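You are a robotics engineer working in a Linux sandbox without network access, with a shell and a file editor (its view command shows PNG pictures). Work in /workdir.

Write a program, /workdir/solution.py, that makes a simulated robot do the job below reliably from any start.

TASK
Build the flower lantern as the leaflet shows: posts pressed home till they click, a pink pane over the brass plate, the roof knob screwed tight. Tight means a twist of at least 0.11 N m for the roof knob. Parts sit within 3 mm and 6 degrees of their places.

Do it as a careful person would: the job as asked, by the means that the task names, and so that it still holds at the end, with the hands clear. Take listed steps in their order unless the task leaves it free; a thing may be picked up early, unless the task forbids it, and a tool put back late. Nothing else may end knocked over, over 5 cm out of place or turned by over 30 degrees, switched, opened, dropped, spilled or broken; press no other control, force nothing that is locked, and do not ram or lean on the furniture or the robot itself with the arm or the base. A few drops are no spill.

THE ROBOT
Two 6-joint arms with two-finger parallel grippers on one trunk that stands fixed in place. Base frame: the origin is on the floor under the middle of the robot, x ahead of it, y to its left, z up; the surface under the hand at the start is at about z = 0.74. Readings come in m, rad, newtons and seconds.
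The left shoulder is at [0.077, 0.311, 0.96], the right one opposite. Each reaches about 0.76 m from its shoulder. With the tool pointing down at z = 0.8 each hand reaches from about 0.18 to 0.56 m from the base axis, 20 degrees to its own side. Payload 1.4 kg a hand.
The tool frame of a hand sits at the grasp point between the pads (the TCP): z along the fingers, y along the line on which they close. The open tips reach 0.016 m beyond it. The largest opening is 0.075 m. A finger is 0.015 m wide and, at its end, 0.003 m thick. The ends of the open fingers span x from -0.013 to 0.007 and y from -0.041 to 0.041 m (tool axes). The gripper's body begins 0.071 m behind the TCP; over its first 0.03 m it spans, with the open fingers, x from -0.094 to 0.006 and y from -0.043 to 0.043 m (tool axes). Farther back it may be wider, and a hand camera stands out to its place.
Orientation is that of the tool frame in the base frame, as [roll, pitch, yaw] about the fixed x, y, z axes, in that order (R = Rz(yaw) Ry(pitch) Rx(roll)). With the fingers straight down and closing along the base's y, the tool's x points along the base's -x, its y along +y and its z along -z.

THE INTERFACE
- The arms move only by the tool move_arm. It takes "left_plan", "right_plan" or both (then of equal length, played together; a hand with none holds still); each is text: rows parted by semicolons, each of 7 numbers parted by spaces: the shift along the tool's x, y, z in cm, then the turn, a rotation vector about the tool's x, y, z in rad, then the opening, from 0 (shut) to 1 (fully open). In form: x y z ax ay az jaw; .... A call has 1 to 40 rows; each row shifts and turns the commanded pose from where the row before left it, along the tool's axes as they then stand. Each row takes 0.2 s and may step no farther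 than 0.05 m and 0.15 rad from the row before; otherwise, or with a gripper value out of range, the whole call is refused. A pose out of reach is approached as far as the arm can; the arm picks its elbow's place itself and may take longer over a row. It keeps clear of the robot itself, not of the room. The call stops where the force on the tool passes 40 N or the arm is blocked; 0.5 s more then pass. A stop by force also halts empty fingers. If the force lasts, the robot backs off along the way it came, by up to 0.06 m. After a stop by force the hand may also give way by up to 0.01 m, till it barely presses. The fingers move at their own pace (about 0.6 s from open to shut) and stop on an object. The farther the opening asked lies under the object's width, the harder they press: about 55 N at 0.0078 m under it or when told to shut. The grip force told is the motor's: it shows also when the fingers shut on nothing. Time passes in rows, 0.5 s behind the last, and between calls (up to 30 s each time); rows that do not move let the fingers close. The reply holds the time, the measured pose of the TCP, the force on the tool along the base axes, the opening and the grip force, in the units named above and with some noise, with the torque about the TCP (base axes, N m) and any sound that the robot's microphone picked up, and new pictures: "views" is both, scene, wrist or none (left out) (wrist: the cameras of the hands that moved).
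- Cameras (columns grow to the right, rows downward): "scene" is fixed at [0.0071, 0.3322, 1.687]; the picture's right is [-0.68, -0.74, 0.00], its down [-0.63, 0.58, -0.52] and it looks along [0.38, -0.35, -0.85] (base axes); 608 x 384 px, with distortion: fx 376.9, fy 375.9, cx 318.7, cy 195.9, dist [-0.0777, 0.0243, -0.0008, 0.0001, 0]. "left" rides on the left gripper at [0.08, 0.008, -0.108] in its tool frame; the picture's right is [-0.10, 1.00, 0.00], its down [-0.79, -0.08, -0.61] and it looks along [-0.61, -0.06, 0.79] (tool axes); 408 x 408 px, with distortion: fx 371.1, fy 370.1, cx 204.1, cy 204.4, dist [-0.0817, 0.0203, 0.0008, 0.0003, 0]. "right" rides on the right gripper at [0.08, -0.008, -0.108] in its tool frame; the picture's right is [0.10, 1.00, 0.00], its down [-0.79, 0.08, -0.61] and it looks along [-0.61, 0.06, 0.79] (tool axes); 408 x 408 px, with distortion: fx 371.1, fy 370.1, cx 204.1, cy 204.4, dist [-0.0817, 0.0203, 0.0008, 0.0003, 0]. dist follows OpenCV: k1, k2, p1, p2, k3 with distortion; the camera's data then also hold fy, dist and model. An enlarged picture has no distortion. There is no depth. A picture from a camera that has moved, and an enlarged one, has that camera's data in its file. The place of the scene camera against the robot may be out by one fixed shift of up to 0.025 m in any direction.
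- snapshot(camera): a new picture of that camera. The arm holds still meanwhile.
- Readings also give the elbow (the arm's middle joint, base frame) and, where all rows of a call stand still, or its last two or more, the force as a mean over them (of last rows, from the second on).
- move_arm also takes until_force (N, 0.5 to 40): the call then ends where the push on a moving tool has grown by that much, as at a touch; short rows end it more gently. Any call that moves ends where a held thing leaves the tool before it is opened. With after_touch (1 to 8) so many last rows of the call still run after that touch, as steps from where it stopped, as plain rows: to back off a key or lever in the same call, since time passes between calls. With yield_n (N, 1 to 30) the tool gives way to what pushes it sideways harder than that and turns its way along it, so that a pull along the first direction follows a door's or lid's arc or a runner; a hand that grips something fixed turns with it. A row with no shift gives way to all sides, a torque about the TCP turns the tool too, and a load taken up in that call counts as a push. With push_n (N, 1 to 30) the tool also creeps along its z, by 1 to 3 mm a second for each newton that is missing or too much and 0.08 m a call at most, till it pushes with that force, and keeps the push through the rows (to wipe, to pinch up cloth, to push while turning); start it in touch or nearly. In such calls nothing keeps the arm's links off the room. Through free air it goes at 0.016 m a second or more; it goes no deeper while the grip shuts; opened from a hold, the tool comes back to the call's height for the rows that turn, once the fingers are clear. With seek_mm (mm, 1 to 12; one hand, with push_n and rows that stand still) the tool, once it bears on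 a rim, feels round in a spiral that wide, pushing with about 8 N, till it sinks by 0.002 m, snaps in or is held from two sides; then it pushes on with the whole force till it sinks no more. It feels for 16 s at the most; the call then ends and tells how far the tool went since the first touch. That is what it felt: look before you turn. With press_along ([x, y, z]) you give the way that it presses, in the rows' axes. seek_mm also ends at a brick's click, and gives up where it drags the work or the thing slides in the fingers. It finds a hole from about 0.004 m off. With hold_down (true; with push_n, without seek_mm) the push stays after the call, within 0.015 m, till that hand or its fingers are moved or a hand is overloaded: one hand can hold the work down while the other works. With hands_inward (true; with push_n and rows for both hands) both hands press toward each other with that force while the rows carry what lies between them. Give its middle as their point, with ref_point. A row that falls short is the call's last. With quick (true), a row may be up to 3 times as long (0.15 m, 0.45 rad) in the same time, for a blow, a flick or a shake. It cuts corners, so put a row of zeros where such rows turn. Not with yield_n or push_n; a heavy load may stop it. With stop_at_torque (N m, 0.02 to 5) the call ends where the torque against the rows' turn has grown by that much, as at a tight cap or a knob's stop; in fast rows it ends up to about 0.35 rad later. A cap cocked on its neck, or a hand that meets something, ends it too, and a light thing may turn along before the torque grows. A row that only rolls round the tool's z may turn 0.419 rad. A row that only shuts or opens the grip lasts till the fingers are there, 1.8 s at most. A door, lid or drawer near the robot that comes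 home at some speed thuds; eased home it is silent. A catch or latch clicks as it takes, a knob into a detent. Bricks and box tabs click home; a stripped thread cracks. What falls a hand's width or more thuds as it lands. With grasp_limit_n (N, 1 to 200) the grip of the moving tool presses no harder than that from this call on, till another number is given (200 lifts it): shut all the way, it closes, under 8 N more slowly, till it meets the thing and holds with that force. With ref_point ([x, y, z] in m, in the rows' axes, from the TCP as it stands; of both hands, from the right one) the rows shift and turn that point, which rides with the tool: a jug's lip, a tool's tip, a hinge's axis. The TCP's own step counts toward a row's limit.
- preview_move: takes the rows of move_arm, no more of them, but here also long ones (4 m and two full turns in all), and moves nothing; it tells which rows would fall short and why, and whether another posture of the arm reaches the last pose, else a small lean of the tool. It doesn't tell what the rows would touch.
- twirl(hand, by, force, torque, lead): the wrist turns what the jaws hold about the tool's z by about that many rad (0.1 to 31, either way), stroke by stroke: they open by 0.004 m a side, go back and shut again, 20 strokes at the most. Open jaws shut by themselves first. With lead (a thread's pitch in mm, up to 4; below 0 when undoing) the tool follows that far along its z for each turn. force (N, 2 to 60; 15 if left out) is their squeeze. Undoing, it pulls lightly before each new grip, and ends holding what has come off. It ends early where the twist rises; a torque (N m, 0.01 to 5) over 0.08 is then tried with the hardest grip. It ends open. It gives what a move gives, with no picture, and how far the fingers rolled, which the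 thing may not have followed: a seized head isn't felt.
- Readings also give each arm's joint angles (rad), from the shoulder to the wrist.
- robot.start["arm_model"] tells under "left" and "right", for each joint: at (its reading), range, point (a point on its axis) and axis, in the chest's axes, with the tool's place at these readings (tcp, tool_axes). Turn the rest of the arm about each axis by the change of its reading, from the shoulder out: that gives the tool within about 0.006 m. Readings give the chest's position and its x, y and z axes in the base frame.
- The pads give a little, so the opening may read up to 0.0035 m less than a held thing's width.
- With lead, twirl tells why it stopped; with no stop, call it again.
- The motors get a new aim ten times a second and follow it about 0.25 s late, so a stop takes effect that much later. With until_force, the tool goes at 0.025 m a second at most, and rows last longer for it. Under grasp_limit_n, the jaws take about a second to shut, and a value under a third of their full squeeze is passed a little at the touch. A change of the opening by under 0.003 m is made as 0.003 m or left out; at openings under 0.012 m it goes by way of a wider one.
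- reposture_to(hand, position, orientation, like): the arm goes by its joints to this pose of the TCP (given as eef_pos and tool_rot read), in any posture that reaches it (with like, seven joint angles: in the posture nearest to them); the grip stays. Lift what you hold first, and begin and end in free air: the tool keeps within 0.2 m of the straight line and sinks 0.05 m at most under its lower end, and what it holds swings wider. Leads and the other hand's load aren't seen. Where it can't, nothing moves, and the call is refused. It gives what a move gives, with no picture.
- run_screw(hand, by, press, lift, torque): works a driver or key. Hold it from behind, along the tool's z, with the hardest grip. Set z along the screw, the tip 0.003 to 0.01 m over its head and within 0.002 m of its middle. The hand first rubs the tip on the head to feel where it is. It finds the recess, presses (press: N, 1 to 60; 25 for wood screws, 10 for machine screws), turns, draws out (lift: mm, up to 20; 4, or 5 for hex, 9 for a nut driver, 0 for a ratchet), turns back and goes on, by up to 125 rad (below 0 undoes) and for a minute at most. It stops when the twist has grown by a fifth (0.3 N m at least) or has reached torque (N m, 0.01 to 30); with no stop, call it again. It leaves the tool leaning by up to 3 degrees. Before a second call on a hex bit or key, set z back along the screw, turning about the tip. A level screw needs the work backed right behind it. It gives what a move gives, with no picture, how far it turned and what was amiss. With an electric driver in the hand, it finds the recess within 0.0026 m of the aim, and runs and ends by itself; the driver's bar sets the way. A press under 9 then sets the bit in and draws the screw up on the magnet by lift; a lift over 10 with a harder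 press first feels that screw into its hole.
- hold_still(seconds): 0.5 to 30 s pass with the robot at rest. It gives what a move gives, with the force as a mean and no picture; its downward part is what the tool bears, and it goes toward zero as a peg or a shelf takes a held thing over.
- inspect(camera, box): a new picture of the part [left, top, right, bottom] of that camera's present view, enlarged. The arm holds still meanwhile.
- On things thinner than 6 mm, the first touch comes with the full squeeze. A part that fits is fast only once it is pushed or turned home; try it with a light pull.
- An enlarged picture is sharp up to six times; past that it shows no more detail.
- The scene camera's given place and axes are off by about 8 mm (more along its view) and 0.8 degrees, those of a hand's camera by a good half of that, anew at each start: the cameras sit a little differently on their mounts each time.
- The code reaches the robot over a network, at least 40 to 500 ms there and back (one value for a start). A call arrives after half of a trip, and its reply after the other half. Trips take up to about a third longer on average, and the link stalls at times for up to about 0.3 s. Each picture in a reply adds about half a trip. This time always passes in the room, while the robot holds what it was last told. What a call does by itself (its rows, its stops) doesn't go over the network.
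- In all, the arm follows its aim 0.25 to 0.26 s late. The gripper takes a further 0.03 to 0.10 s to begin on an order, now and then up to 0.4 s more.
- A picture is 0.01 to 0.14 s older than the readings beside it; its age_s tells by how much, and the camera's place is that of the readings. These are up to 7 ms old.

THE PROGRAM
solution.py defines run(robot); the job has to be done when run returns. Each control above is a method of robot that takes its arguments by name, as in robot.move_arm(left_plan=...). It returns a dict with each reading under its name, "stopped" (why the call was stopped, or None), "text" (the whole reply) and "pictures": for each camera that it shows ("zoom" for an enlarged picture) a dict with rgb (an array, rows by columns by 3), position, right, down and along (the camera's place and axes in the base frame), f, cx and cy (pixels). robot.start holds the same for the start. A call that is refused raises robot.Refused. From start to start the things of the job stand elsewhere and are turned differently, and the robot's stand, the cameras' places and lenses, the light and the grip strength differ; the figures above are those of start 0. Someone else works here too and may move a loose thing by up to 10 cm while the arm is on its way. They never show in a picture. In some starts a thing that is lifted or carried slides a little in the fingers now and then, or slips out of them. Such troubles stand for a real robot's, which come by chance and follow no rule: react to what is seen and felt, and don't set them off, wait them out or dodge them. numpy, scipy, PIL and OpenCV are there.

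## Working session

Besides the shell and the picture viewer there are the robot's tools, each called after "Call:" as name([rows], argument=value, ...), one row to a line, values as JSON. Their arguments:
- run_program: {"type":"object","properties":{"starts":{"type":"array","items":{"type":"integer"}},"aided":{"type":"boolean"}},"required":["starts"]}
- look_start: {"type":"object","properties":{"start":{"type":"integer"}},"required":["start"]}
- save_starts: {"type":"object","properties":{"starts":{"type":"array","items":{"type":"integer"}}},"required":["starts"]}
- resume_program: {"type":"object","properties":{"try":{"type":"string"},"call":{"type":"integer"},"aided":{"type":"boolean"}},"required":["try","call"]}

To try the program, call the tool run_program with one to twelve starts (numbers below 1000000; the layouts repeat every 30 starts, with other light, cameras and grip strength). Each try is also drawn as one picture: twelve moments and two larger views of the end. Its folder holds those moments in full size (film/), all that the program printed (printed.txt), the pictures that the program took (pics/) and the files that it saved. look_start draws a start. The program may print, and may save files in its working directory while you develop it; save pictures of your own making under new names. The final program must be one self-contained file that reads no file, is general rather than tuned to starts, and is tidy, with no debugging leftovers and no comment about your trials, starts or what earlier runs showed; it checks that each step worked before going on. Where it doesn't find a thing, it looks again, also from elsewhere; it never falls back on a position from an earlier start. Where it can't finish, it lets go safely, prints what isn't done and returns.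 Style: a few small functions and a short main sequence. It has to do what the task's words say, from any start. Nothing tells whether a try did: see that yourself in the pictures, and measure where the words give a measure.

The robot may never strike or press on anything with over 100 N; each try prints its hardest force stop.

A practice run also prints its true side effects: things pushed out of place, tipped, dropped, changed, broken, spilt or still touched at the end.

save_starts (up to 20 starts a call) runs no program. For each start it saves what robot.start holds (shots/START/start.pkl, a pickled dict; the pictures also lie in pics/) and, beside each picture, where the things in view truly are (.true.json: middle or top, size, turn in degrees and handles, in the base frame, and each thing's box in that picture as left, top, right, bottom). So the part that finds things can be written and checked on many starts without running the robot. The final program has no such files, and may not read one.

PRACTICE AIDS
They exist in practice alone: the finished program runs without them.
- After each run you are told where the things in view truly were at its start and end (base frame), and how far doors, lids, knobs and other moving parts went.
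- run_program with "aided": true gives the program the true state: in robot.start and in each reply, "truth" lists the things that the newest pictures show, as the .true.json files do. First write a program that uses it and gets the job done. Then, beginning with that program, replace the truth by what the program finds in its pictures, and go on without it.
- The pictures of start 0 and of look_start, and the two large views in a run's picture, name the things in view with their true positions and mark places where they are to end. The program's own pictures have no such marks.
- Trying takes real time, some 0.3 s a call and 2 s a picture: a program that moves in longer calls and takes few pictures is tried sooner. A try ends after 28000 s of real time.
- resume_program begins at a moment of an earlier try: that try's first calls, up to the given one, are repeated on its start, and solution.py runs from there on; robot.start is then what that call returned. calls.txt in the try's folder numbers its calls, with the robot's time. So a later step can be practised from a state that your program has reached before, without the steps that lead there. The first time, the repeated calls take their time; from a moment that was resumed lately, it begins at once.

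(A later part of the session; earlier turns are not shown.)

View /workdir/runs/002_start1/pics/000_scene.png

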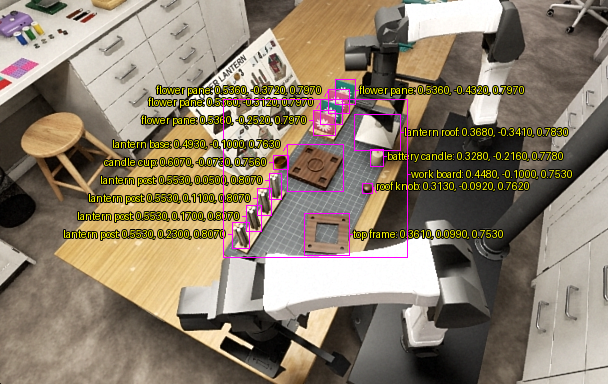

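View /workdir/runs/002_start1/pics/000_right.png

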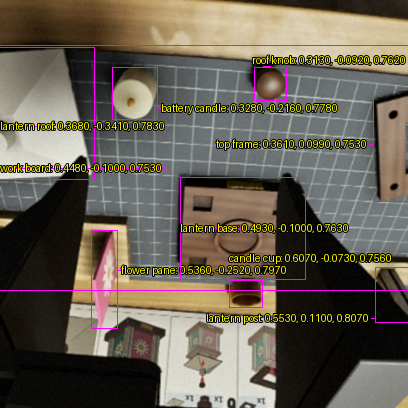

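```bash
cd /workdir; python3 -c "
import json,pickle,numpy as np
from collections import defaultdict
A=defaultdict(list)
for s in range(30):
    T={}
    for c in ['scene','left','right']:
        for t in json.load(open(f'shots/{s}/pics/000_{c}.true.json'))['things']:
            T[(t['name'],tuple(t['centre']))]=t
    for (n,c),t in T.items(): A[n].append((s,t))
for n,l in A.items():
    print('==',n)
    if n in('flower pane','lantern post'):
        by=defaultdict(list)
        for s,t in l: by[s].append((t['centre'],t['yaw'],t['tilt']))
        for s in by: print(s,by[s])
    else:
        for s,t in l: print(s,t['centre'],t['size'],t['yaw'],t['tilt'],t['foot_top_z'],{k:v for k,v in t.items() if k not in('name','centre','size','yaw','tilt','foot_top_z','box')})
"
```

```text
== candle cup
0 [0.41, 0.149, 0.758] [0.044, 0.044, 0.02] -1.0 0 [0.748, 0.768] {}
1 [0.607, -0.073, 0.756] [0.044, 0.044, 0.02] -61.0 17 [0.737, 0.774] {}
2 [0.462, 0.228, 0.758] [0.044, 0.044, 0.02] 154.0 0 [0.748, 0.768] {}
3 [0.306, 0.11, 0.758] [0.044, 0.044, 0.02] 66.0 0 [0.748, 0.768] {}
4 [0.357, 0.071, 0.758] [0.044, 0.044, 0.02] 157.0 0 [0.748, 0.768] {}
5 [0.398, 0.126, 0.758] [0.044, 0.044, 0.02] -94.0 0 [0.748, 0.768] {}
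6 [0.379, -0.097, 0.758] [0.044, 0.044, 0.02] 136.0 0 [0.748, 0.768] {}
7 [0.287, -0.165, 0.758] [0.044, 0.044, 0.02] -165.0 0 [0.748, 0.768] {}
8 [0.377, -0.038, 0.758] [0.044, 0.044, 0.02] 8.0 0 [0.748, 0.768] {}
9 [0.302, -0.145, 0.758] [0.044, 0.044, 0.02] -21.0 0 [0.748, 0.768] {}
10 [0.288, -0.077, 0.758] [0.044, 0.044, 0.02] -70.0 0 [0.748, 0.768] {}
11 [0.308, 0.058, 0.758] [0.044, 0.044, 0.02] 14.0 0 [0.748, 0.768] {}
12 [0.454, 0.024, 0.758] [0.044, 0.044, 0.02] 173.0 0 [0.748, 0.768] {}
13 [0.279, -0.124, 0.754] [0.044, 0.044, 0.02] 175.0 12 [0.739, 0.769] {}
14 [0.251, 0.096, 0.758] [0.044, 0.044, 0.02] 61.0 0 [0.748, 0.768] {}
15 [0.395, 0.221, 0.758] [0.044, 0.044, 0.02] -142.0 0 [0.748, 0.768] {}
16 [0.328, -0.101, 0.758] [0.044, 0.044, 0.02] -80.0 0 [0.748, 0.768] {}
17 [0.229, 0.083, 0.754] [0.044, 0.044, 0.02] 118.0 12 [0.738, 0.77] {}
18 [0.607, -0.212, 0.756] [0.044, 0.044, 0.02] -153.0 17 [0.737, 0.774] {}
19 [0.465, 0.02, 0.758] [0.044, 0.044, 0.02] 1.0 0 [0.748, 0.768] {}
20 [0.422, 0.226, 0.758] [0.044, 0.044, 0.02] -113.0 0 [0.748, 0.768] {}
21 [0.367, -0.002, 0.758] [0.044, 0.044, 0.02] -114.0 0 [0.748, 0.768] {}
22 [0.286, 0.102, 0.755] [0.044, 0.044, 0.02] 60.0 15 [0.738, 0.773] {}
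23 [0.399, 0.12, 0.758] [0.044, 0.044, 0.02] -45.0 0 [0.748, 0.768] {}
24 [0.317, 0.021, 0.758] [0.044, 0.044, 0.02] 144.0 0 [0.748, 0.768] {}
25 [0.294, 0.092, 0.757] [0.044, 0.044, 0.02] -12.0 22 [0.738, 0.776] {}
26 [0.342, -0.092, 0.758] [0.044, 0.044, 0.02] -35.0 0 [0.748, 0.768] {}
27 [0.556, -0.117, 0.756] [0.044, 0.044, 0.02] -57.0 18 [0.737, 0.775] {}
28 [0.233, 0.02, 0.755] [0.044, 0.044, 0.02] 58.0 14 [0.738, 0.772] {}
29 [0.44, 0.042, 0.758] [0.044, 0.044, 0.02] 7.0 0 [0.748, 0.768] {}
== battery candle
0 [0.332, -0.229, 0.778] [0.036, 0.036, 0.061] -48.0 0 [0.748, 0.809] {}
1 [0.328, -0.216, 0.778] [0.036, 0.036, 0.061] -164.0 0 [0.748, 0.809] {}
3 [0.279, 0.191, 0.774] [0.036, 0.036, 0.061] 122.0 17 [0.738, 0.81] {}
4 [0.503, 0.356, 0.778] [0.036, 0.036, 0.061] -146.0 0 [0.748, 0.809] {}
5 [0.34, -0.217, 0.778] [0.036, 0.036, 0.061] -84.0 0 [0.748, 0.809] {}
6 [0.262, 0.27, 0.778] [0.036, 0.036, 0.061] -67.0 0 [0.748, 0.809] {}
7 [0.409, -0.193, 0.778] [0.036, 0.036, 0.061] -116.0 0 [0.748, 0.809] {}
8 [0.51, 0.174, 0.778] [0.036, 0.036, 0.061] 6.0 0 [0.748, 0.809] {}
9 [0.266, 0.23, 0.778] [0.036, 0.036, 0.061] -97.0 0 [0.748, 0.809] {}
10 [0.418, 0.143, 0.778] [0.036, 0.036, 0.061] 136.0 0 [0.748, 0.809] {}
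11 [0.265, 0.152, 0.778] [0.036, 0.036, 0.061] 46.0 0 [0.748, 0.809] {}
12 [0.392, -0.217, 0.778] [0.036, 0.036, 0.061] 35.0 0 [0.748, 0.809] {}
13 [0.468, -0.203, 0.778] [0.036, 0.036, 0.061] -105.0 0 [0.748, 0.809] {}
14 [0.44, 0.292, 0.778] [0.036, 0.036, 0.061] -75.0 0 [0.748, 0.809] {}
15 [0.302, 0.133, 0.778] [0.036, 0.036, 0.061] -131.0 0 [0.748, 0.809] {}
16 [0.503, 0.157, 0.778] [0.036, 0.036, 0.061] -13.0 0 [0.748, 0.809] {}
17 [0.301, 0.116, 0.778] [0.036, 0.036, 0.061] 24.0 0 [0.748, 0.809] {}
18 [0.386, -0.211, 0.778] [0.036, 0.036, 0.061] -77.0 0 [0.748, 0.809] {}
19 [0.513, 0.324, 0.758] [0.036, 0.036, 0.061] -179.0 90 [0.732, 0.783] {}
20 [0.337, 0.123, 0.778] [0.036, 0.036, 0.061] -166.0 0 [0.748, 0.809] {}
21 [0.381, -0.214, 0.778] [0.036, 0.036, 0.061] -108.0 0 [0.748, 0.809] {}
22 [0.404, 0.138, 0.778] [0.036, 0.036, 0.061] 54.0 0 [0.748, 0.809] {}
23 [0.464, 0.259, 0.778] [0.036, 0.036, 0.061] -24.0 0 [0.748, 0.809] {}
24 [0.347, -0.22, 0.778] [0.036, 0.036, 0.061] 32.0 0 [0.748, 0.809] {}
25 [0.345, -0.229, 0.778] [0.036, 0.036, 0.061] -144.0 0 [0.748, 0.809] {}
26 [0.406, 0.14, 0.778] [0.036, 0.036, 0.061] -32.0 0 [0.748, 0.809] {}
27 [0.378, 0.122, 0.778] [0.036, 0.036, 0.061] 176.0 0 [0.748, 0.809] {}
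28 [0.25, 0.151, 0.778] [0.036, 0.036, 0.061] -112.0 0 [0.748, 0.809] {}
29 [0.312, -0.208, 0.778] [0.036, 0.036, 0.061] -152.0 0 [0.748, 0.809] {}
== flower pane
0 [([0.536, -0.252, 0.797], 0.0, 2), ([0.536, -0.312, 0.797], 0.0, 2), ([0.536, -0.432, 0.797], 0.0, 2), ([0.536, -0.372, 0.797], 0.0, 2)]
1 [([0.536, -0.252, 0.797], 0.0, 2), ([0.536, -0.312, 0.797], 0.0, 2), ([0.536, -0.432, 0.797], 0.0, 2), ([0.536, -0.372, 0.797], 0.0, 2)]
2 [([0.536, -0.052, 0.797], 0.0, 2), ([0.536, -0.112, 0.797], 0.0, 2), ([0.536, -0.232, 0.797], 0.0, 2), ([0.536, -0.172, 0.797], 0.0, 2)]
3 [([0.536, -0.202, 0.797], 0.0, 2), ([0.536, -0.262, 0.797], 0.0, 2), ([0.536, -0.382, 0.797], 0.0, 2), ([0.536, -0.322, 0.797], 0.0, 2)]
4 [([0.536, -0.152, 0.797], 0.0, 2), ([0.536, -0.212, 0.797], 0.0, 2), ([0.536, -0.332, 0.797], 0.0, 2), ([0.536, -0.272, 0.797], 0.0, 2)]
5 [([0.536, -0.202, 0.797], 0.0, 2), ([0.536, -0.262, 0.797], 0.0, 2), ([0.536, -0.382, 0.797], 0.0, 2), ([0.536, -0.322, 0.797], 0.0, 2)]
6 [([0.486, -0.102, 0.797], 0.0, 2), ([0.486, -0.162, 0.797], 0.0, 2), ([0.486, -0.282, 0.797], 0.0, 2), ([0.486, -0.222, 0.797], 0.0, 2)]
7 [([0.486, -0.202, 0.797], 0.0, 2), ([0.486, -0.262, 0.797], 0.0, 2), ([0.486, -0.382, 0.797], 0.0, 2), ([0.486, -0.322, 0.797], 0.0, 2)]
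8 [([0.536, -0.202, 0.797], 0.0, 2), ([0.536, -0.262, 0.797], 0.0, 2), ([0.536, -0.382, 0.797], 0.0, 2), ([0.536, -0.322, 0.797], 0.0, 2)]
9 [([0.486, -0.202, 0.797], 0.0, 2), ([0.486, -0.262, 0.797], 0.0, 2), ([0.486, -0.382, 0.797], 0.0, 2), ([0.486, -0.322, 0.797], 0.0, 2)]
10 [([0.486, -0.252, 0.797], 0.0, 2), ([0.486, -0.312, 0.797], 0.0, 2), ([0.486, -0.432, 0.797], 0.0, 2), ([0.486, -0.372, 0.797], 0.0, 2)]
11 [([0.486, -0.102, 0.797], 0.0, 2), ([0.486, -0.162, 0.797], 0.0, 2), ([0.486, -0.282, 0.797], 0.0, 2), ([0.486, -0.222, 0.797], 0.0, 2)]
12 [([0.536, -0.252, 0.797], 0.0, 2), ([0.536, -0.312, 0.797], 0.0, 2), ([0.536, -0.432, 0.797], 0.0, 2), ([0.536, -0.372, 0.797], 0.0, 2)]
13 [([0.536, -0.252, 0.797], 0.0, 2), ([0.536, -0.312, 0.797], 0.0, 2), ([0.536, -0.432, 0.797], 0.0, 2), ([0.536, -0.372, 0.797], 0.0, 2)]
14 [([0.486, -0.152, 0.797], 0.0, 2), ([0.486, -0.212, 0.797], 0.0, 2), ([0.486, -0.332, 0.797], 0.0, 2)]
15 [([0.536, -0.152, 0.797], 0.0, 2), ([0.536, -0.212, 0.797], 0.0, 2), ([0.536, -0.332, 0.797], 0.0, 2), ([0.536, -0.272, 0.797], 0.0, 2)]
16 [([0.536, -0.202, 0.797], 0.0, 2), ([0.536, -0.262, 0.797], 0.0, 2), ([0.536, -0.382, 0.797], 0.0, 2), ([0.536, -0.322, 0.797], 0.0, 2)]
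17 [([0.486, -0.202, 0.797], 0.0, 2), ([0.486, -0.262, 0.797], 0.0, 2), ([0.486, -0.382, 0.797], 0.0, 2), ([0.486, -0.322, 0.797], 0.0, 2)]
18 [([0.536, -0.352, 0.797], 0.0, 2), ([0.536, -0.412, 0.797], 0.0, 2), ([0.536, -0.532, 0.797], 0.0, 2), ([0.536, -0.472, 0.797], 0.0, 2)]
19 [([0.536, -0.252, 0.797], 0.0, 2), ([0.536, -0.312, 0.797], 0.0, 2), ([0.536, -0.432, 0.797], 0.0, 2), ([0.536, -0.372, 0.797], 0.0, 2)]
20 [([0.536, -0.102, 0.797], 0.0, 2), ([0.536, -0.162, 0.797], 0.0, 2), ([0.536, -0.282, 0.797], 0.0, 2), ([0.536, -0.222, 0.797], 0.0, 2)]
21 [([0.536, -0.252, 0.797], 0.0, 2), ([0.536, -0.312, 0.797], 0.0, 2), ([0.536, -0.432, 0.797], 0.0, 2), ([0.536, -0.372, 0.797], 0.0, 2)]
22 [([0.536, -0.252, 0.797], 0.0, 2), ([0.536, -0.312, 0.797], 0.0, 2), ([0.536, -0.432, 0.797], 0.0, 2), ([0.536, -0.372, 0.797], 0.0, 2)]
23 [([0.536, -0.252, 0.797], 0.0, 2), ([0.536, -0.312, 0.797], 0.0, 2), ([0.536, -0.432, 0.797], 0.0, 2), ([0.536, -0.372, 0.797], 0.0, 2)]
24 [([0.536, -0.252, 0.797], 0.0, 2), ([0.536, -0.312, 0.797], 0.0, 2), ([0.536, -0.432, 0.797], 0.0, 2), ([0.536, -0.372, 0.797], 0.0, 2)]
25 [([0.536, -0.352, 0.797], 0.0, 2), ([0.536, -0.412, 0.797], 0.0, 2), ([0.536, -0.532, 0.797], 0.0, 2), ([0.536, -0.472, 0.797], 0.0, 2)]
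26 [([0.536, -0.152, 0.797], 0.0, 2), ([0.536, -0.212, 0.797], 0.0, 2), ([0.536, -0.332, 0.797], 0.0, 2), ([0.536, -0.272, 0.797], 0.0, 2)]
27 [([0.486, -0.252, 0.797], 0.0, 2), ([0.486, -0.312, 0.797], 0.0, 2), ([0.486, -0.432, 0.797], 0.0, 2), ([0.486, -0.372, 0.797], 0.0, 2)]
28 [([0.486, -0.052, 0.797], 0.0, 2), ([0.486, -0.112, 0.797], 0.0, 2), ([0.486, -0.232, 0.797], 0.0, 2), ([0.486, -0.172, 0.797], 0.0, 2)]
29 [([0.536, -0.252, 0.797], 0.0, 2), ([0.536, -0.312, 0.797], 0.0, 2), ([0.536, -0.432, 0.797], 0.0, 2), ([0.536, -0.372, 0.797], 0.0, 2)]
== top frame
0 [0.419, 0.28, 0.753] [0.122, 0.122, 0.011] 48.0 5 [0.74, 0.767] {}
1 [0.361, 0.099, 0.753] [0.122, 0.122, 0.011] -159.0 0 [0.748, 0.759] {}
2 [0.439, 0.407, 0.753] [0.122, 0.122, 0.011] -127.0 0 [0.748, 0.759] {}
3 [0.441, 0.197, 0.753] [0.122, 0.122, 0.011] -8.0 0 [0.748, 0.759] {}
4 [0.35, 0.334, 0.753] [0.122, 0.122, 0.011] 138.0 0 [0.748, 0.759] {}
5 [0.378, 0.281, 0.753] [0.122, 0.122, 0.011] -37.0 0 [0.748, 0.759] {}
6 [0.329, 0.414, 0.753] [0.122, 0.122, 0.011] -8.0 0 [0.748, 0.759] {}
7 [0.395, 0.207, 0.753] [0.122, 0.122, 0.011] -1.0 0 [0.748, 0.759] {}
8 [0.341, 0.229, 0.753] [0.122, 0.122, 0.011] 44.0 0 [0.748, 0.759] {}
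9 [0.383, 0.316, 0.753] [0.122, 0.122, 0.011] 3.0 0 [0.748, 0.759] {}
10 [0.304, 0.139, 0.753] [0.122, 0.122, 0.011] 91.0 0 [0.748, 0.759] {}
11 [0.3, 0.293, 0.753] [0.122, 0.122, 0.011] -158.0 0 [0.748, 0.759] {}
12 [0.369, 0.204, 0.753] [0.122, 0.122, 0.011] 146.0 0 [0.748, 0.759] {}
13 [0.425, 0.224, 0.753] [0.122, 0.122, 0.011] -13.0 0 [0.748, 0.759] {}
14 [0.305, 0.281, 0.753] [0.122, 0.122, 0.011] -146.0 0 [0.748, 0.759] {}
15 [0.378, 0.371, 0.753] [0.122, 0.122, 0.011] 110.0 0 [0.748, 0.759] {}
16 [0.438, 0.278, 0.753] [0.122, 0.122, 0.011] -166.0 0 [0.748, 0.759] {}
17 [0.364, 0.303, 0.753] [0.122, 0.122, 0.011] 43.0 0 [0.748, 0.759] {}
18 [0.381, 0.159, 0.753] [0.122, 0.122, 0.011] -99.0 0 [0.748, 0.759] {}
19 [0.37, 0.263, 0.753] [0.122, 0.122, 0.011] 176.0 0 [0.748, 0.759] {}
20 [0.445, 0.408, 0.753] [0.122, 0.122, 0.011] -59.0 0 [0.748, 0.759] {}
21 [0.441, 0.175, 0.753] [0.122, 0.122, 0.011] 22.0 0 [0.748, 0.759] {}
22 [0.367, 0.271, 0.753] [0.122, 0.122, 0.011] 1.0 0 [0.748, 0.759] {}
23 [0.327, 0.248, 0.753] [0.122, 0.122, 0.011] 6.0 0 [0.748, 0.759] {}
24 [0.414, 0.214, 0.753] [0.122, 0.122, 0.011] -51.0 0 [0.748, 0.759] {}
25 [0.454, 0.103, 0.753] [0.122, 0.122, 0.011] 79.0 0 [0.748, 0.759] {}
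26 [0.383, 0.359, 0.753] [0.122, 0.122, 0.011] -124.0 0 [0.748, 0.759] {}
27 [0.393, 0.264, 0.753] [0.122, 0.122, 0.011] 110.0 0 [0.748, 0.759] {}
28 [0.329, 0.455, 0.753] [0.122, 0.122, 0.011] 110.0 0 [0.748, 0.759] {}
29 [0.407, 0.247, 0.753] [0.122, 0.122, 0.011] -148.0 0 [0.748, 0.759] {}
== lantern roof
0 [0.338, -0.39, 0.783] [0.132, 0.132, 0.07] -120.0 0 [0.748, 0.818] {}
1 [0.368, -0.341, 0.783] [0.132, 0.132, 0.07] -84.0 0 [0.748, 0.818] {}
2 [0.359, -0.249, 0.783] [0.132, 0.132, 0.07] 128.0 0 [0.748, 0.818] {}
3 [0.34, -0.39, 0.783] [0.132, 0.132, 0.07] 116.0 0 [0.748, 0.818] {}
4 [0.33, -0.275, 0.783] [0.132, 0.132, 0.07] 171.0 0 [0.748, 0.818] {}
5 [0.363, -0.362, 0.783] [0.132, 0.132, 0.07] 100.0 0 [0.748, 0.818] {}
6 [0.28, -0.24, 0.783] [0.132, 0.132, 0.07] -6.0 0 [0.748, 0.818] {}
7 [0.302, -0.409, 0.783] [0.132, 0.132, 0.07] 128.0 0 [0.748, 0.818] {}
8 [0.354, -0.347, 0.783] [0.132, 0.132, 0.07] 147.0 0 [0.748, 0.818] {}
9 [0.325, -0.372, 0.783] [0.132, 0.132, 0.07] -104.0 0 [0.748, 0.818] {}
10 [0.323, -0.273, 0.783] [0.132, 0.132, 0.07] 143.0 0 [0.748, 0.818] {}
11 [0.299, -0.27, 0.783] [0.132, 0.132, 0.07] 66.0 0 [0.748, 0.818] {}
12 [0.379, -0.488, 0.782] [0.132, 0.132, 0.07] -176.0 12 [0.733, 0.831] {}
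13 [0.396, -0.497, 0.781] [0.132, 0.132, 0.07] -23.0 9 [0.733, 0.828] {}
14 [0.286, -0.241, 0.783] [0.132, 0.132, 0.07] -100.0 0 [0.748, 0.818] {}
15 [0.335, -0.255, 0.783] [0.132, 0.132, 0.07] -96.0 0 [0.748, 0.818] {}
16 [0.383, -0.394, 0.783] [0.132, 0.132, 0.07] -126.0 0 [0.748, 0.818] {}
17 [0.352, -0.309, 0.783] [0.132, 0.132, 0.07] -98.0 0 [0.748, 0.818] {}
18 [0.387, -0.528, 0.783] [0.132, 0.132, 0.07] -91.0 0 [0.748, 0.818] {}
19 [0.372, -0.416, 0.783] [0.132, 0.132, 0.07] -167.0 0 [0.748, 0.818] {}
20 [0.348, -0.218, 0.783] [0.132, 0.132, 0.07] 36.0 0 [0.748, 0.818] {}
21 [0.347, -0.406, 0.783] [0.132, 0.132, 0.07] -21.0 0 [0.748, 0.818] {}
22 [0.341, -0.439, 0.783] [0.132, 0.132, 0.07] 98.0 0 [0.748, 0.818] {}
23 [0.327, -0.411, 0.783] [0.132, 0.132, 0.07] -171.0 0 [0.748, 0.818] {}
24 [0.349, -0.464, 0.783] [0.132, 0.132, 0.07] 158.0 0 [0.748, 0.818] {}
25 [0.353, -0.418, 0.783] [0.132, 0.132, 0.07] 54.0 0 [0.748, 0.818] {}
26 [0.377, -0.247, 0.783] [0.132, 0.132, 0.07] 35.0 0 [0.748, 0.818] {}
27 [0.318, -0.276, 0.783] [0.132, 0.132, 0.07] 29.0 0 [0.748, 0.818] {}
28 [0.309, -0.225, 0.783] [0.132, 0.132, 0.07] 112.0 0 [0.748, 0.818] {}
29 [0.353, -0.387, 0.783] [0.132, 0.132, 0.07] -57.0 0 [0.748, 0.818] {}
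== lantern post
0 [([0.553, 0.23, 0.807], -90.0, 0), ([0.553, 0.17, 0.807], -90.0, 0), ([0.553, 0.11, 0.807], -90.0, 0), ([0.553, 0.05, 0.807], -90.0, 0)]
1 [([0.553, 0.23, 0.807], -90.0, 0), ([0.553, 0.17, 0.807], -90.0, 0), ([0.553, 0.11, 0.807], -90.0, 0), ([0.553, 0.05, 0.807], -90.0, 0)]
2 [([0.553, 0.43, 0.807], -90.0, 0), ([0.553, 0.37, 0.807], -90.0, 0), ([0.553, 0.31, 0.807], -90.0, 0), ([0.553, 0.25, 0.807], -90.0, 0)]
3 [([0.553, 0.28, 0.807], -90.0, 0), ([0.553, 0.22, 0.807], -90.0, 0), ([0.553, 0.16, 0.807], -90.0, 0), ([0.553, 0.1, 0.807], -90.0, 0)]
4 [([0.553, 0.33, 0.807], -90.0, 0), ([0.553, 0.27, 0.807], -90.0, 0), ([0.553, 0.21, 0.807], -90.0, 0), ([0.553, 0.15, 0.807], -90.0, 0)]
5 [([0.553, 0.28, 0.807], -90.0, 0), ([0.553, 0.22, 0.807], -90.0, 0), ([0.553, 0.16, 0.807], -90.0, 0), ([0.553, 0.1, 0.807], -90.0, 0)]
6 [([0.503, 0.38, 0.807], -90.0, 0), ([0.503, 0.26, 0.807], -90.0, 0), ([0.503, 0.2, 0.807], -90.0, 0)]
7 [([0.503, 0.28, 0.807], -90.0, 0), ([0.503, 0.22, 0.807], -90.0, 0), ([0.503, 0.16, 0.807], -90.0, 0), ([0.503, 0.1, 0.807], -90.0, 0)]
8 [([0.553, 0.28, 0.807], -90.0, 0), ([0.553, 0.22, 0.807], -90.0, 0), ([0.553, 0.16, 0.807], -90.0, 0), ([0.553, 0.1, 0.807], -90.0, 0)]
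9 [([0.503, 0.28, 0.807], -90.0, 0), ([0.503, 0.22, 0.807], -90.0, 0), ([0.503, 0.16, 0.807], -90.0, 0), ([0.503, 0.1, 0.807], -90.0, 0)]
10 [([0.503, 0.23, 0.807], -90.0, 0), ([0.503, 0.17, 0.807], -90.0, 0), ([0.503, 0.11, 0.807], -90.0, 0), ([0.503, 0.05, 0.807], -90.0, 0)]
11 [([0.503, 0.38, 0.807], -90.0, 0), ([0.503, 0.32, 0.807], -90.0, 0), ([0.503, 0.26, 0.807], -90.0, 0), ([0.503, 0.2, 0.807], -90.0, 0)]
12 [([0.553, 0.23, 0.807], -90.0, 0), ([0.553, 0.17, 0.807], -90.0, 0), ([0.553, 0.11, 0.807], -90.0, 0), ([0.553, 0.05, 0.807], -90.0, 0)]
13 [([0.553, 0.23, 0.807], -90.0, 0), ([0.553, 0.17, 0.807], -90.0, 0), ([0.553, 0.11, 0.807], -90.0, 0)]
14 [([0.503, 0.33, 0.807], -90.0, 0), ([0.503, 0.27, 0.807], -90.0, 0), ([0.503, 0.21, 0.807], -90.0, 0), ([0.503, 0.15, 0.807], -90.0, 0)]
15 [([0.553, 0.33, 0.807], -90.0, 0), ([0.553, 0.27, 0.807], -90.0, 0), ([0.553, 0.21, 0.807], -90.0, 0), ([0.553, 0.15, 0.807], -90.0, 0)]
16 [([0.553, 0.28, 0.807], -90.0, 0), ([0.553, 0.22, 0.807], -90.0, 0), ([0.553, 0.16, 0.807], -90.0, 0), ([0.553, 0.1, 0.807], -90.0, 0)]
17 [([0.503, 0.28, 0.807], -90.0, 0), ([0.503, 0.22, 0.807], -90.0, 0), ([0.503, 0.16, 0.807], -90.0, 0), ([0.503, 0.1, 0.807], -90.0, 0)]
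18 [([0.553, 0.13, 0.807], -90.0, 0), ([0.553, 0.07, 0.807], -90.0, 0), ([0.553, 0.01, 0.807], -90.0, 0), ([0.553, -0.05, 0.807], -90.0, 0)]
19 [([0.553, 0.23, 0.807], -90.0, 0), ([0.553, 0.17, 0.807], -90.0, 0), ([0.553, 0.11, 0.807], -90.0, 0), ([0.553, 0.05, 0.807], -90.0, 0)]
20 [([0.553, 0.38, 0.807], -90.0, 0), ([0.553, 0.32, 0.807], -90.0, 0), ([0.553, 0.26, 0.807], -90.0, 0), ([0.553, 0.2, 0.807], -90.0, 0)]
21 [([0.553, 0.23, 0.807], -90.0, 0), ([0.553, 0.17, 0.807], -90.0, 0), ([0.553, 0.11, 0.807], -90.0, 0), ([0.553, 0.05, 0.807], -90.0, 0)]
22 [([0.553, 0.23, 0.807], -90.0, 0), ([0.553, 0.17, 0.807], -90.0, 0), ([0.553, 0.11, 0.807], -90.0, 0), ([0.553, 0.05, 0.807], -90.0, 0)]
23 [([0.553, 0.23, 0.807], -90.0, 0), ([0.553, 0.17, 0.807], -90.0, 0), ([0.553, 0.11, 0.807], -90.0, 0), ([0.553, 0.05, 0.807], -90.0, 0)]
24 [([0.553, 0.23, 0.807], -90.0, 0), ([0.553, 0.17, 0.807], -90.0, 0), ([0.553, 0.11, 0.807], -90.0, 0), ([0.553, 0.05, 0.807], -90.0, 0)]
25 [([0.553, 0.13, 0.807], -90.0, 0), ([0.553, 0.07, 0.807], -90.0, 0), ([0.553, 0.01, 0.807], -90.0, 0), ([0.553, -0.05, 0.807], -90.0, 0)]
26 [([0.553, 0.33, 0.807], -90.0, 0), ([0.553, 0.27, 0.807], -90.0, 0), ([0.553, 0.21, 0.807], -90.0, 0), ([0.553, 0.15, 0.807], -90.0, 0)]
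27 [([0.503, 0.23, 0.807], -90.0, 0), ([0.503, 0.17, 0.807], -90.0, 0), ([0.503, 0.11, 0.807], -90.0, 0), ([0.503, 0.05, 0.807], -90.0, 0)]
28 [([0.503, 0.43, 0.807], -90.0, 0), ([0.503, 0.37, 0.807], -90.0, 0), ([0.503, 0.31, 0.807], -90.0, 0), ([0.503, 0.25, 0.807], -90.0, 0)]
29 [([0.553, 0.23, 0.807], -90.0, 0), ([0.553, 0.17, 0.807], -90.0, 0), ([0.553, 0.11, 0.807], -90.0, 0), ([0.553, 0.05, 0.807], -90.0, 0)]
== roof knob
0 [0.627, -0.238, 0.754] [0.028, 0.028, 0.028] -126.0 0 [0.74, 0.768] {}
1 [0.313, -0.092, 0.762] [0.028, 0.028, 0.028] -133.0 0 [0.748, 0.776] {}
3 [0.353, -0.245, 0.762] [0.028, 0.028, 0.028] 142.0 0 [0.748, 0.776] {}
5 [0.613, -0.191, 0.754] [0.028, 0.028, 0.028] 24.0 0 [0.74, 0.768] {}
6 [0.298, -0.069, 0.762] [0.028, 0.028, 0.028] 174.0 0 [0.748, 0.776] {}
7 [0.281, 0.105, 0.762] [0.028, 0.028, 0.028] -96.0 0 [0.748, 0.776] {}
8 [0.328, 0.03, 0.762] [0.028, 0.028, 0.028] 11.0 0 [0.748, 0.776] {}
9 [0.45, -0.16, 0.762] [0.028, 0.028, 0.028] -60.0 0 [0.748, 0.776] {}
10 [0.593, -0.188, 0.754] [0.028, 0.028, 0.028] 170.0 180 [0.74, 0.768] {}
11 [0.327, -0.004, 0.762] [0.028, 0.028, 0.028] -118.0 0 [0.748, 0.776] {}
12 [0.308, -0.018, 0.762] [0.028, 0.028, 0.028] 90.0 0 [0.748, 0.776] {}
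13 [0.302, -0.036, 0.762] [0.028, 0.028, 0.028] 49.0 0 [0.748, 0.776] {}
14 [0.564, -0.395, 0.754] [0.028, 0.028, 0.028] -21.0 0 [0.74, 0.768] {}
15 [0.362, -0.133, 0.762] [0.028, 0.028, 0.028] 16.0 0 [0.748, 0.776] {}
16 [0.443, -0.2, 0.762] [0.028, 0.028, 0.028] 139.0 0 [0.748, 0.776] {}
17 [0.313, -0.074, 0.762] [0.028, 0.028, 0.028] -117.0 0 [0.748, 0.776] {}
18 [0.367, -0.368, 0.762] [0.028, 0.028, 0.028] 61.0 0 [0.748, 0.776] {}
19 [0.363, -0.062, 0.762] [0.028, 0.028, 0.028] 83.0 0 [0.748, 0.776] {}
20 [0.283, 0.139, 0.754] [0.028, 0.028, 0.028] -18.0 0 [0.74, 0.768] {}
21 [0.365, -0.071, 0.762] [0.028, 0.028, 0.028] 54.0 0 [0.748, 0.776] {}
22 [0.615, -0.153, 0.754] [0.028, 0.028, 0.028] 63.0 0 [0.74, 0.768] {}
23 [0.312, -0.294, 0.762] [0.028, 0.028, 0.028] 111.0 0 [0.748, 0.776] {}
24 [0.349, -0.282, 0.762] [0.028, 0.028, 0.028] 176.0 0 [0.748, 0.776] {}
25 [0.328, -0.154, 0.762] [0.028, 0.028, 0.028] 56.0 0 [0.748, 0.776] {}
26 [0.319, 0.095, 0.762] [0.028, 0.028, 0.028] 104.0 0 [0.748, 0.776] {}
27 [0.454, -0.212, 0.762] [0.028, 0.028, 0.028] -123.0 0 [0.748, 0.776] {}
28 [0.315, -0.088, 0.762] [0.028, 0.028, 0.028] 42.0 0 [0.748, 0.776] {}
29 [0.382, -0.026, 0.762] [0.028, 0.028, 0.028] -179.0 0 [0.748, 0.776] {}
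== work board
1 [0.448, -0.1, 0.753] [0.76, 0.3, 0.026] -90.0 0 [0.74, 0.766] {}
3 [0.448, -0.05, 0.753] [0.76, 0.3, 0.026] -90.0 0 [0.74, 0.766] {}
5 [0.448, -0.05, 0.753] [0.76, 0.3, 0.026] -90.0 0 [0.74, 0.766] {}
7 [0.398, -0.05, 0.753] [0.76, 0.3, 0.026] -90.0 0 [0.74, 0.766] {}
8 [0.448, -0.05, 0.753] [0.76, 0.3, 0.026] -90.0 0 [0.74, 0.766] {}
11 [0.398, 0.05, 0.753] [0.76, 0.3, 0.026] -90.0 0 [0.74, 0.766] {}
12 [0.448, -0.1, 0.753] [0.76, 0.3, 0.026] -90.0 0 [0.74, 0.766] {}
15 [0.448, 0.0, 0.753] [0.76, 0.3, 0.026] -90.0 0 [0.74, 0.766] {}
17 [0.398, -0.05, 0.753] [0.76, 0.3, 0.026] -90.0 0 [0.74, 0.766] {}
18 [0.448, -0.2, 0.753] [0.76, 0.3, 0.026] -90.0 0 [0.74, 0.766] {}
19 [0.448, -0.1, 0.753] [0.76, 0.3, 0.026] -90.0 0 [0.74, 0.766] {}
20 [0.448, 0.05, 0.753] [0.76, 0.3, 0.026] -90.0 0 [0.74, 0.766] {}
21 [0.448, -0.1, 0.753] [0.76, 0.3, 0.026] -90.0 0 [0.74, 0.766] {}
22 [0.448, -0.1, 0.753] [0.76, 0.3, 0.026] -90.0 0 [0.74, 0.766] {}
23 [0.448, -0.1, 0.753] [0.76, 0.3, 0.026] -90.0 0 [0.74, 0.766] {}
24 [0.448, -0.1, 0.753] [0.76, 0.3, 0.026] -90.0 0 [0.74, 0.766] {}
26 [0.448, 0.0, 0.753] [0.76, 0.3, 0.026] -90.0 0 [0.74, 0.766] {}
28 [0.398, 0.1, 0.753] [0.76, 0.3, 0.026] -90.0 0 [0.74, 0.766] {}
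29 [0.448, -0.1, 0.753] [0.76, 0.3, 0.026] -90.0 0 [0.74, 0.766] {}
== lantern base
1 [0.493, -0.1, 0.763] [0.132, 0.132, 0.03] -90.0 0 [0.748, 0.778] {}
3 [0.493, -0.05, 0.763] [0.132, 0.132, 0.03] -90.0 0 [0.748, 0.778] {}
5 [0.493, -0.05, 0.763] [0.132, 0.132, 0.03] -90.0 0 [0.748, 0.778] {}
7 [0.443, -0.05, 0.763] [0.132, 0.132, 0.03] -90.0 0 [0.748, 0.778] {}
8 [0.493, -0.05, 0.763] [0.132, 0.132, 0.03] -90.0 0 [0.748, 0.778] {}
11 [0.443, 0.05, 0.763] [0.132, 0.132, 0.03] -90.0 0 [0.748, 0.778] {}
12 [0.493, -0.1, 0.763] [0.132, 0.132, 0.03] -90.0 0 [0.748, 0.778] {}
15 [0.493, 0.0, 0.763] [0.132, 0.132, 0.03] -90.0 0 [0.748, 0.778] {}
17 [0.443, -0.05, 0.763] [0.132, 0.132, 0.03] -90.0 0 [0.748, 0.778] {}
18 [0.493, -0.2, 0.763] [0.132, 0.132, 0.03] -90.0 0 [0.748, 0.778] {}
19 [0.493, -0.1, 0.763] [0.132, 0.132, 0.03] -90.0 0 [0.748, 0.778] {}
20 [0.493, 0.05, 0.763] [0.132, 0.132, 0.03] -90.0 0 [0.748, 0.778] {}
21 [0.493, -0.1, 0.763] [0.132, 0.132, 0.03] -90.0 0 [0.748, 0.778] {}
22 [0.493, -0.1, 0.763] [0.132, 0.132, 0.03] -90.0 0 [0.748, 0.778] {}
23 [0.493, -0.1, 0.763] [0.132, 0.132, 0.03] -90.0 0 [0.748, 0.778] {}
24 [0.493, -0.1, 0.763] [0.132, 0.132, 0.03] -90.0 0 [0.748, 0.778] {}
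26 [0.493, 0.0, 0.763] [0.132, 0.132, 0.03] -90.0 0 [0.748, 0.778] {}
28 [0.443, 0.1, 0.763] [0.132, 0.132, 0.03] -90.0 0 [0.748, 0.778] {}
29 [0.493, -0.1, 0.763] [0.132, 0.132, 0.03] -90.0 0 [0.748, 0.778] {}
```

```bash
cd /workdir; mkdir -p v; python3 -c "
import pickle,numpy as np,cv2
ims=[]
for s in range(30):
    d=pickle.load(open(f'shots/{s}/start.pkl','rb'))
    p=d['scene'] if 'scene' in d else d['pictures']['scene']
    print(s,p['position'],p['along'],p['f'],d['left_eef_pos'],d['right_eef_pos'],d['chest position'])
    ims.append(p['rgb'])
for k in range(5):
    g=np.vstack([np.hstack(ims[k*6+i*2:k*6+i*2+2]) for i in range(3)])
    cv2.imwrite(f'v/scenes{k}.png',g[...,::-1])
print(d.keys())
"
```

```text
0 [0.0071 0.3322 1.687 ] [ 0.3834 -0.3514 -0.8541] 376.9 [0.2623, 0.4571, 1.0266] [0.2585, -0.466, 0.9706] [-0.0, -0.0, 0.9599]
1 [0.1894 0.5055 1.6397] [ 0.2354 -0.4961 -0.8357] 340.4 [0.2765, 0.4395, 0.9936] [0.2929, -0.1606, 1.0006] [-0.0001, -0.0, 0.9601]
2 [0.2176 0.7695 1.4856] [ 0.2537 -0.6814 -0.6865] 422.4 [0.2014, 0.5167, 0.9719] [0.3002, -0.3923, 0.9702] [-0.0002, 0.0, 0.96]
3 [ 0.101  -1.0519  1.5902] [ 0.278   0.7544 -0.5946] 498.1 [0.2611, 0.4579, 1.0073] [0.2925, -0.1608, 1.0221] [0.0001, 0.0, 0.9599]
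4 [ 0.0698 -0.9735  2.2085] [ 0.1775  0.581  -0.7943] 498.1 [0.239, 0.4892, 0.972] [0.2804, -0.4357, 0.9711] [-0.0, -0.0001, 0.9597]
5 [0.011  0.6071 1.8859] [ 0.3131 -0.4965 -0.8096] 498.1 [0.345, 0.1942, 0.9722] [0.2663, -0.4523, 0.9717] [-0.0, 0.0, 0.9599]
6 [0.0294 0.505  1.6318] [ 0.3397 -0.4293 -0.8368] 375.4 [0.2277, 0.4957, 1.0261] [0.2856, -0.4207, 0.9696] [-0.0001, 0.0001, 0.9601]
7 [0.4533 0.8299 1.308 ] [-0.0737 -0.8788 -0.4715] 498.1 [0.2561, 0.4659, 0.9916] [0.3136, -0.1154, 0.9724] [0.0002, -0.0001, 0.96]
8 [ 0.2194 -0.6024  1.5607] [ 0.1655  0.5837 -0.7949] 340.8 [0.296, 0.152, 1.0048] [0.2692, -0.4525, 0.9713] [-0.0001, 0.0001, 0.9599]
9 [ 0.2089 -0.5557  1.6156] [ 0.1859  0.5061 -0.8422] 334.1 [0.2647, 0.454, 0.9987] [0.2552, -0.4677, 0.9714] [0.0, 0.0, 0.9602]
10 [ 0.2403 -0.5995  1.6191] [ 0.1622  0.5662 -0.8082] 406.2 [0.2811, 0.4311, 0.9702] [0.2357, -0.4877, 1.0192] [-0.0, 0.0001, 0.9601]
11 [ 0.2793 -1.6738  2.1936] [ 0.0536  0.7896 -0.6113] 498.1 [0.2778, 0.1871, 1.0244] [0.2908, -0.4115, 0.9707] [-0.0001, -0.0001, 0.9601]
12 [ 0.2628 -0.4398  1.7463] [ 0.0998  0.3223 -0.9413] 315.8 [0.3147, 0.1118, 0.9721] [0.2601, -0.4653, 0.9719] [0.0, 0.0, 0.9599]
13 [-0.6097  0.8504  1.9548] [ 0.6051 -0.5135 -0.6085] 498.1 [0.2696, 0.4459, 1.0106] [0.2495, -0.4774, 0.9714] [0.0001, 0.0, 0.9598]
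14 [-0.3014 -1.0822  2.0384] [ 0.4125  0.6167 -0.6705] 498.1 [0.2583, 0.4652, 0.9703] [0.2631, -0.4584, 0.9713] [0.0001, 0.0002, 0.96]
15 [-0.636   0.5922  2.0177] [ 0.6287 -0.3555 -0.6916] 498.1 [0.2925, 0.1606, 1.0182] [0.2861, -0.4208, 0.9701] [-0.0001, -0.0, 0.9603]
16 [0.1374 0.4877 1.6524] [ 0.2243 -0.4709 -0.8532] 339.2 [0.2687, 0.4546, 0.9718] [0.2545, -0.4702, 0.9719] [0.0, 0.0001, 0.9602]
17 [-0.1361  1.2457  1.8408] [ 0.3067 -0.7453 -0.592 ] 498.1 [0.3376, 0.2046, 0.9719] [0.2743, -0.4413, 0.9706] [-0.0, 0.0001, 0.96]
18 [0.0845 0.8364 1.5145] [ 0.3459 -0.7669 -0.5405] 498.1 [0.2704, 0.0455, 1.0087] [0.2014, -0.519, 1.0323] [0.0, 0.0, 0.96]
19 [ 0.1995 -0.046   1.8118] [ 0.2394 -0.0403 -0.9701] 498.1 [0.3178, 0.1059, 0.972] [0.3004, -0.1451, 1.0169] [0.0002, -0.0, 0.96]
20 [0.1757 0.7469 1.9406] [ 0.2128 -0.498  -0.8407] 498.1 [0.3087, 0.2481, 1.0122] [0.3046, -0.3854, 0.9701] [-0.0001, 0.0, 0.96]
21 [-0.0146 -0.1337  2.1255] [ 0.3005  0.1199 -0.9462] 498.1 [0.267, 0.4497, 1.0178] [0.3379, -0.2033, 0.9722] [0.0, 0.0001, 0.96]
22 [ 0.2387 -0.0948  1.8021] [ 0.1237 -0.0018 -0.9923] 400.1 [0.3176, 0.1029, 0.9726] [0.2602, -0.464, 1.0029] [0.0001, 0.0, 0.9599]
23 [ 0.1986 -0.6507  1.5458] [ 0.2129  0.5786 -0.7873] 335.9 [0.3137, 0.1178, 0.972] [0.2505, -0.4746, 1.008] [-0.0001, -0.0001, 0.9599]
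24 [ 0.0854 -0.8201  1.3859] [ 0.3912  0.6714 -0.6295] 399.7 [0.2747, 0.4376, 0.9686] [0.2958, -0.1538, 1.0185] [-0.0, -0.0002, 0.9601]
25 [-0.9098 -1.4699  2.0262] [ 0.5967  0.6111 -0.52  ] 498.1 [0.2863, 0.422, 0.9696] [0.2274, -0.4951, 1.008] [0.0001, 0.0001, 0.9601]
26 [ 0.2984 -0.6517  1.4079] [ 0.2115  0.7272 -0.653 ] 376.9 [0.234, 0.4942, 0.9717] [0.3192, -0.1026, 0.9722] [-0.0, -0.0001, 0.96]
27 [ 0.1815 -0.0936  1.8222] [ 0.1886  0.0827 -0.9786] 431.5 [0.278, 0.4403, 0.9708] [0.2427, -0.4832, 1.0317] [-0.0001, 0.0, 0.9601]
28 [ 0.2786 -0.5071  1.6394] [ 0.0514  0.581  -0.8123] 370.9 [0.2885, 0.2688, 0.9721] [0.2995, -0.3927, 0.9686] [-0.0001, 0.0, 0.96]
29 [-0.2614 -1.0796  1.1434] [ 0.5528  0.8069 -0.2079] 498.1 [0.303, 0.1393, 0.9721] [0.2604, -0.4585, 1.0235] [-0.0001, -0.0, 0.9598]
dict_keys(['stopped', 'text', 'time_s', 'left_eef_pos', 'left_tool_rot', 'left_wrist_force', 'left_moment', 'left_opening', 'left_finger_force', 'left_joint angles', 'left_elbow', 'right_eef_pos', 'right_tool_rot', 'right_wrist_force', 'right_moment', 'right_opening', 'right_finger_force', 'right_joint angles', 'right_elbow', 'chest position', 'chest axes', 'pictures', 'arm_model'])
```

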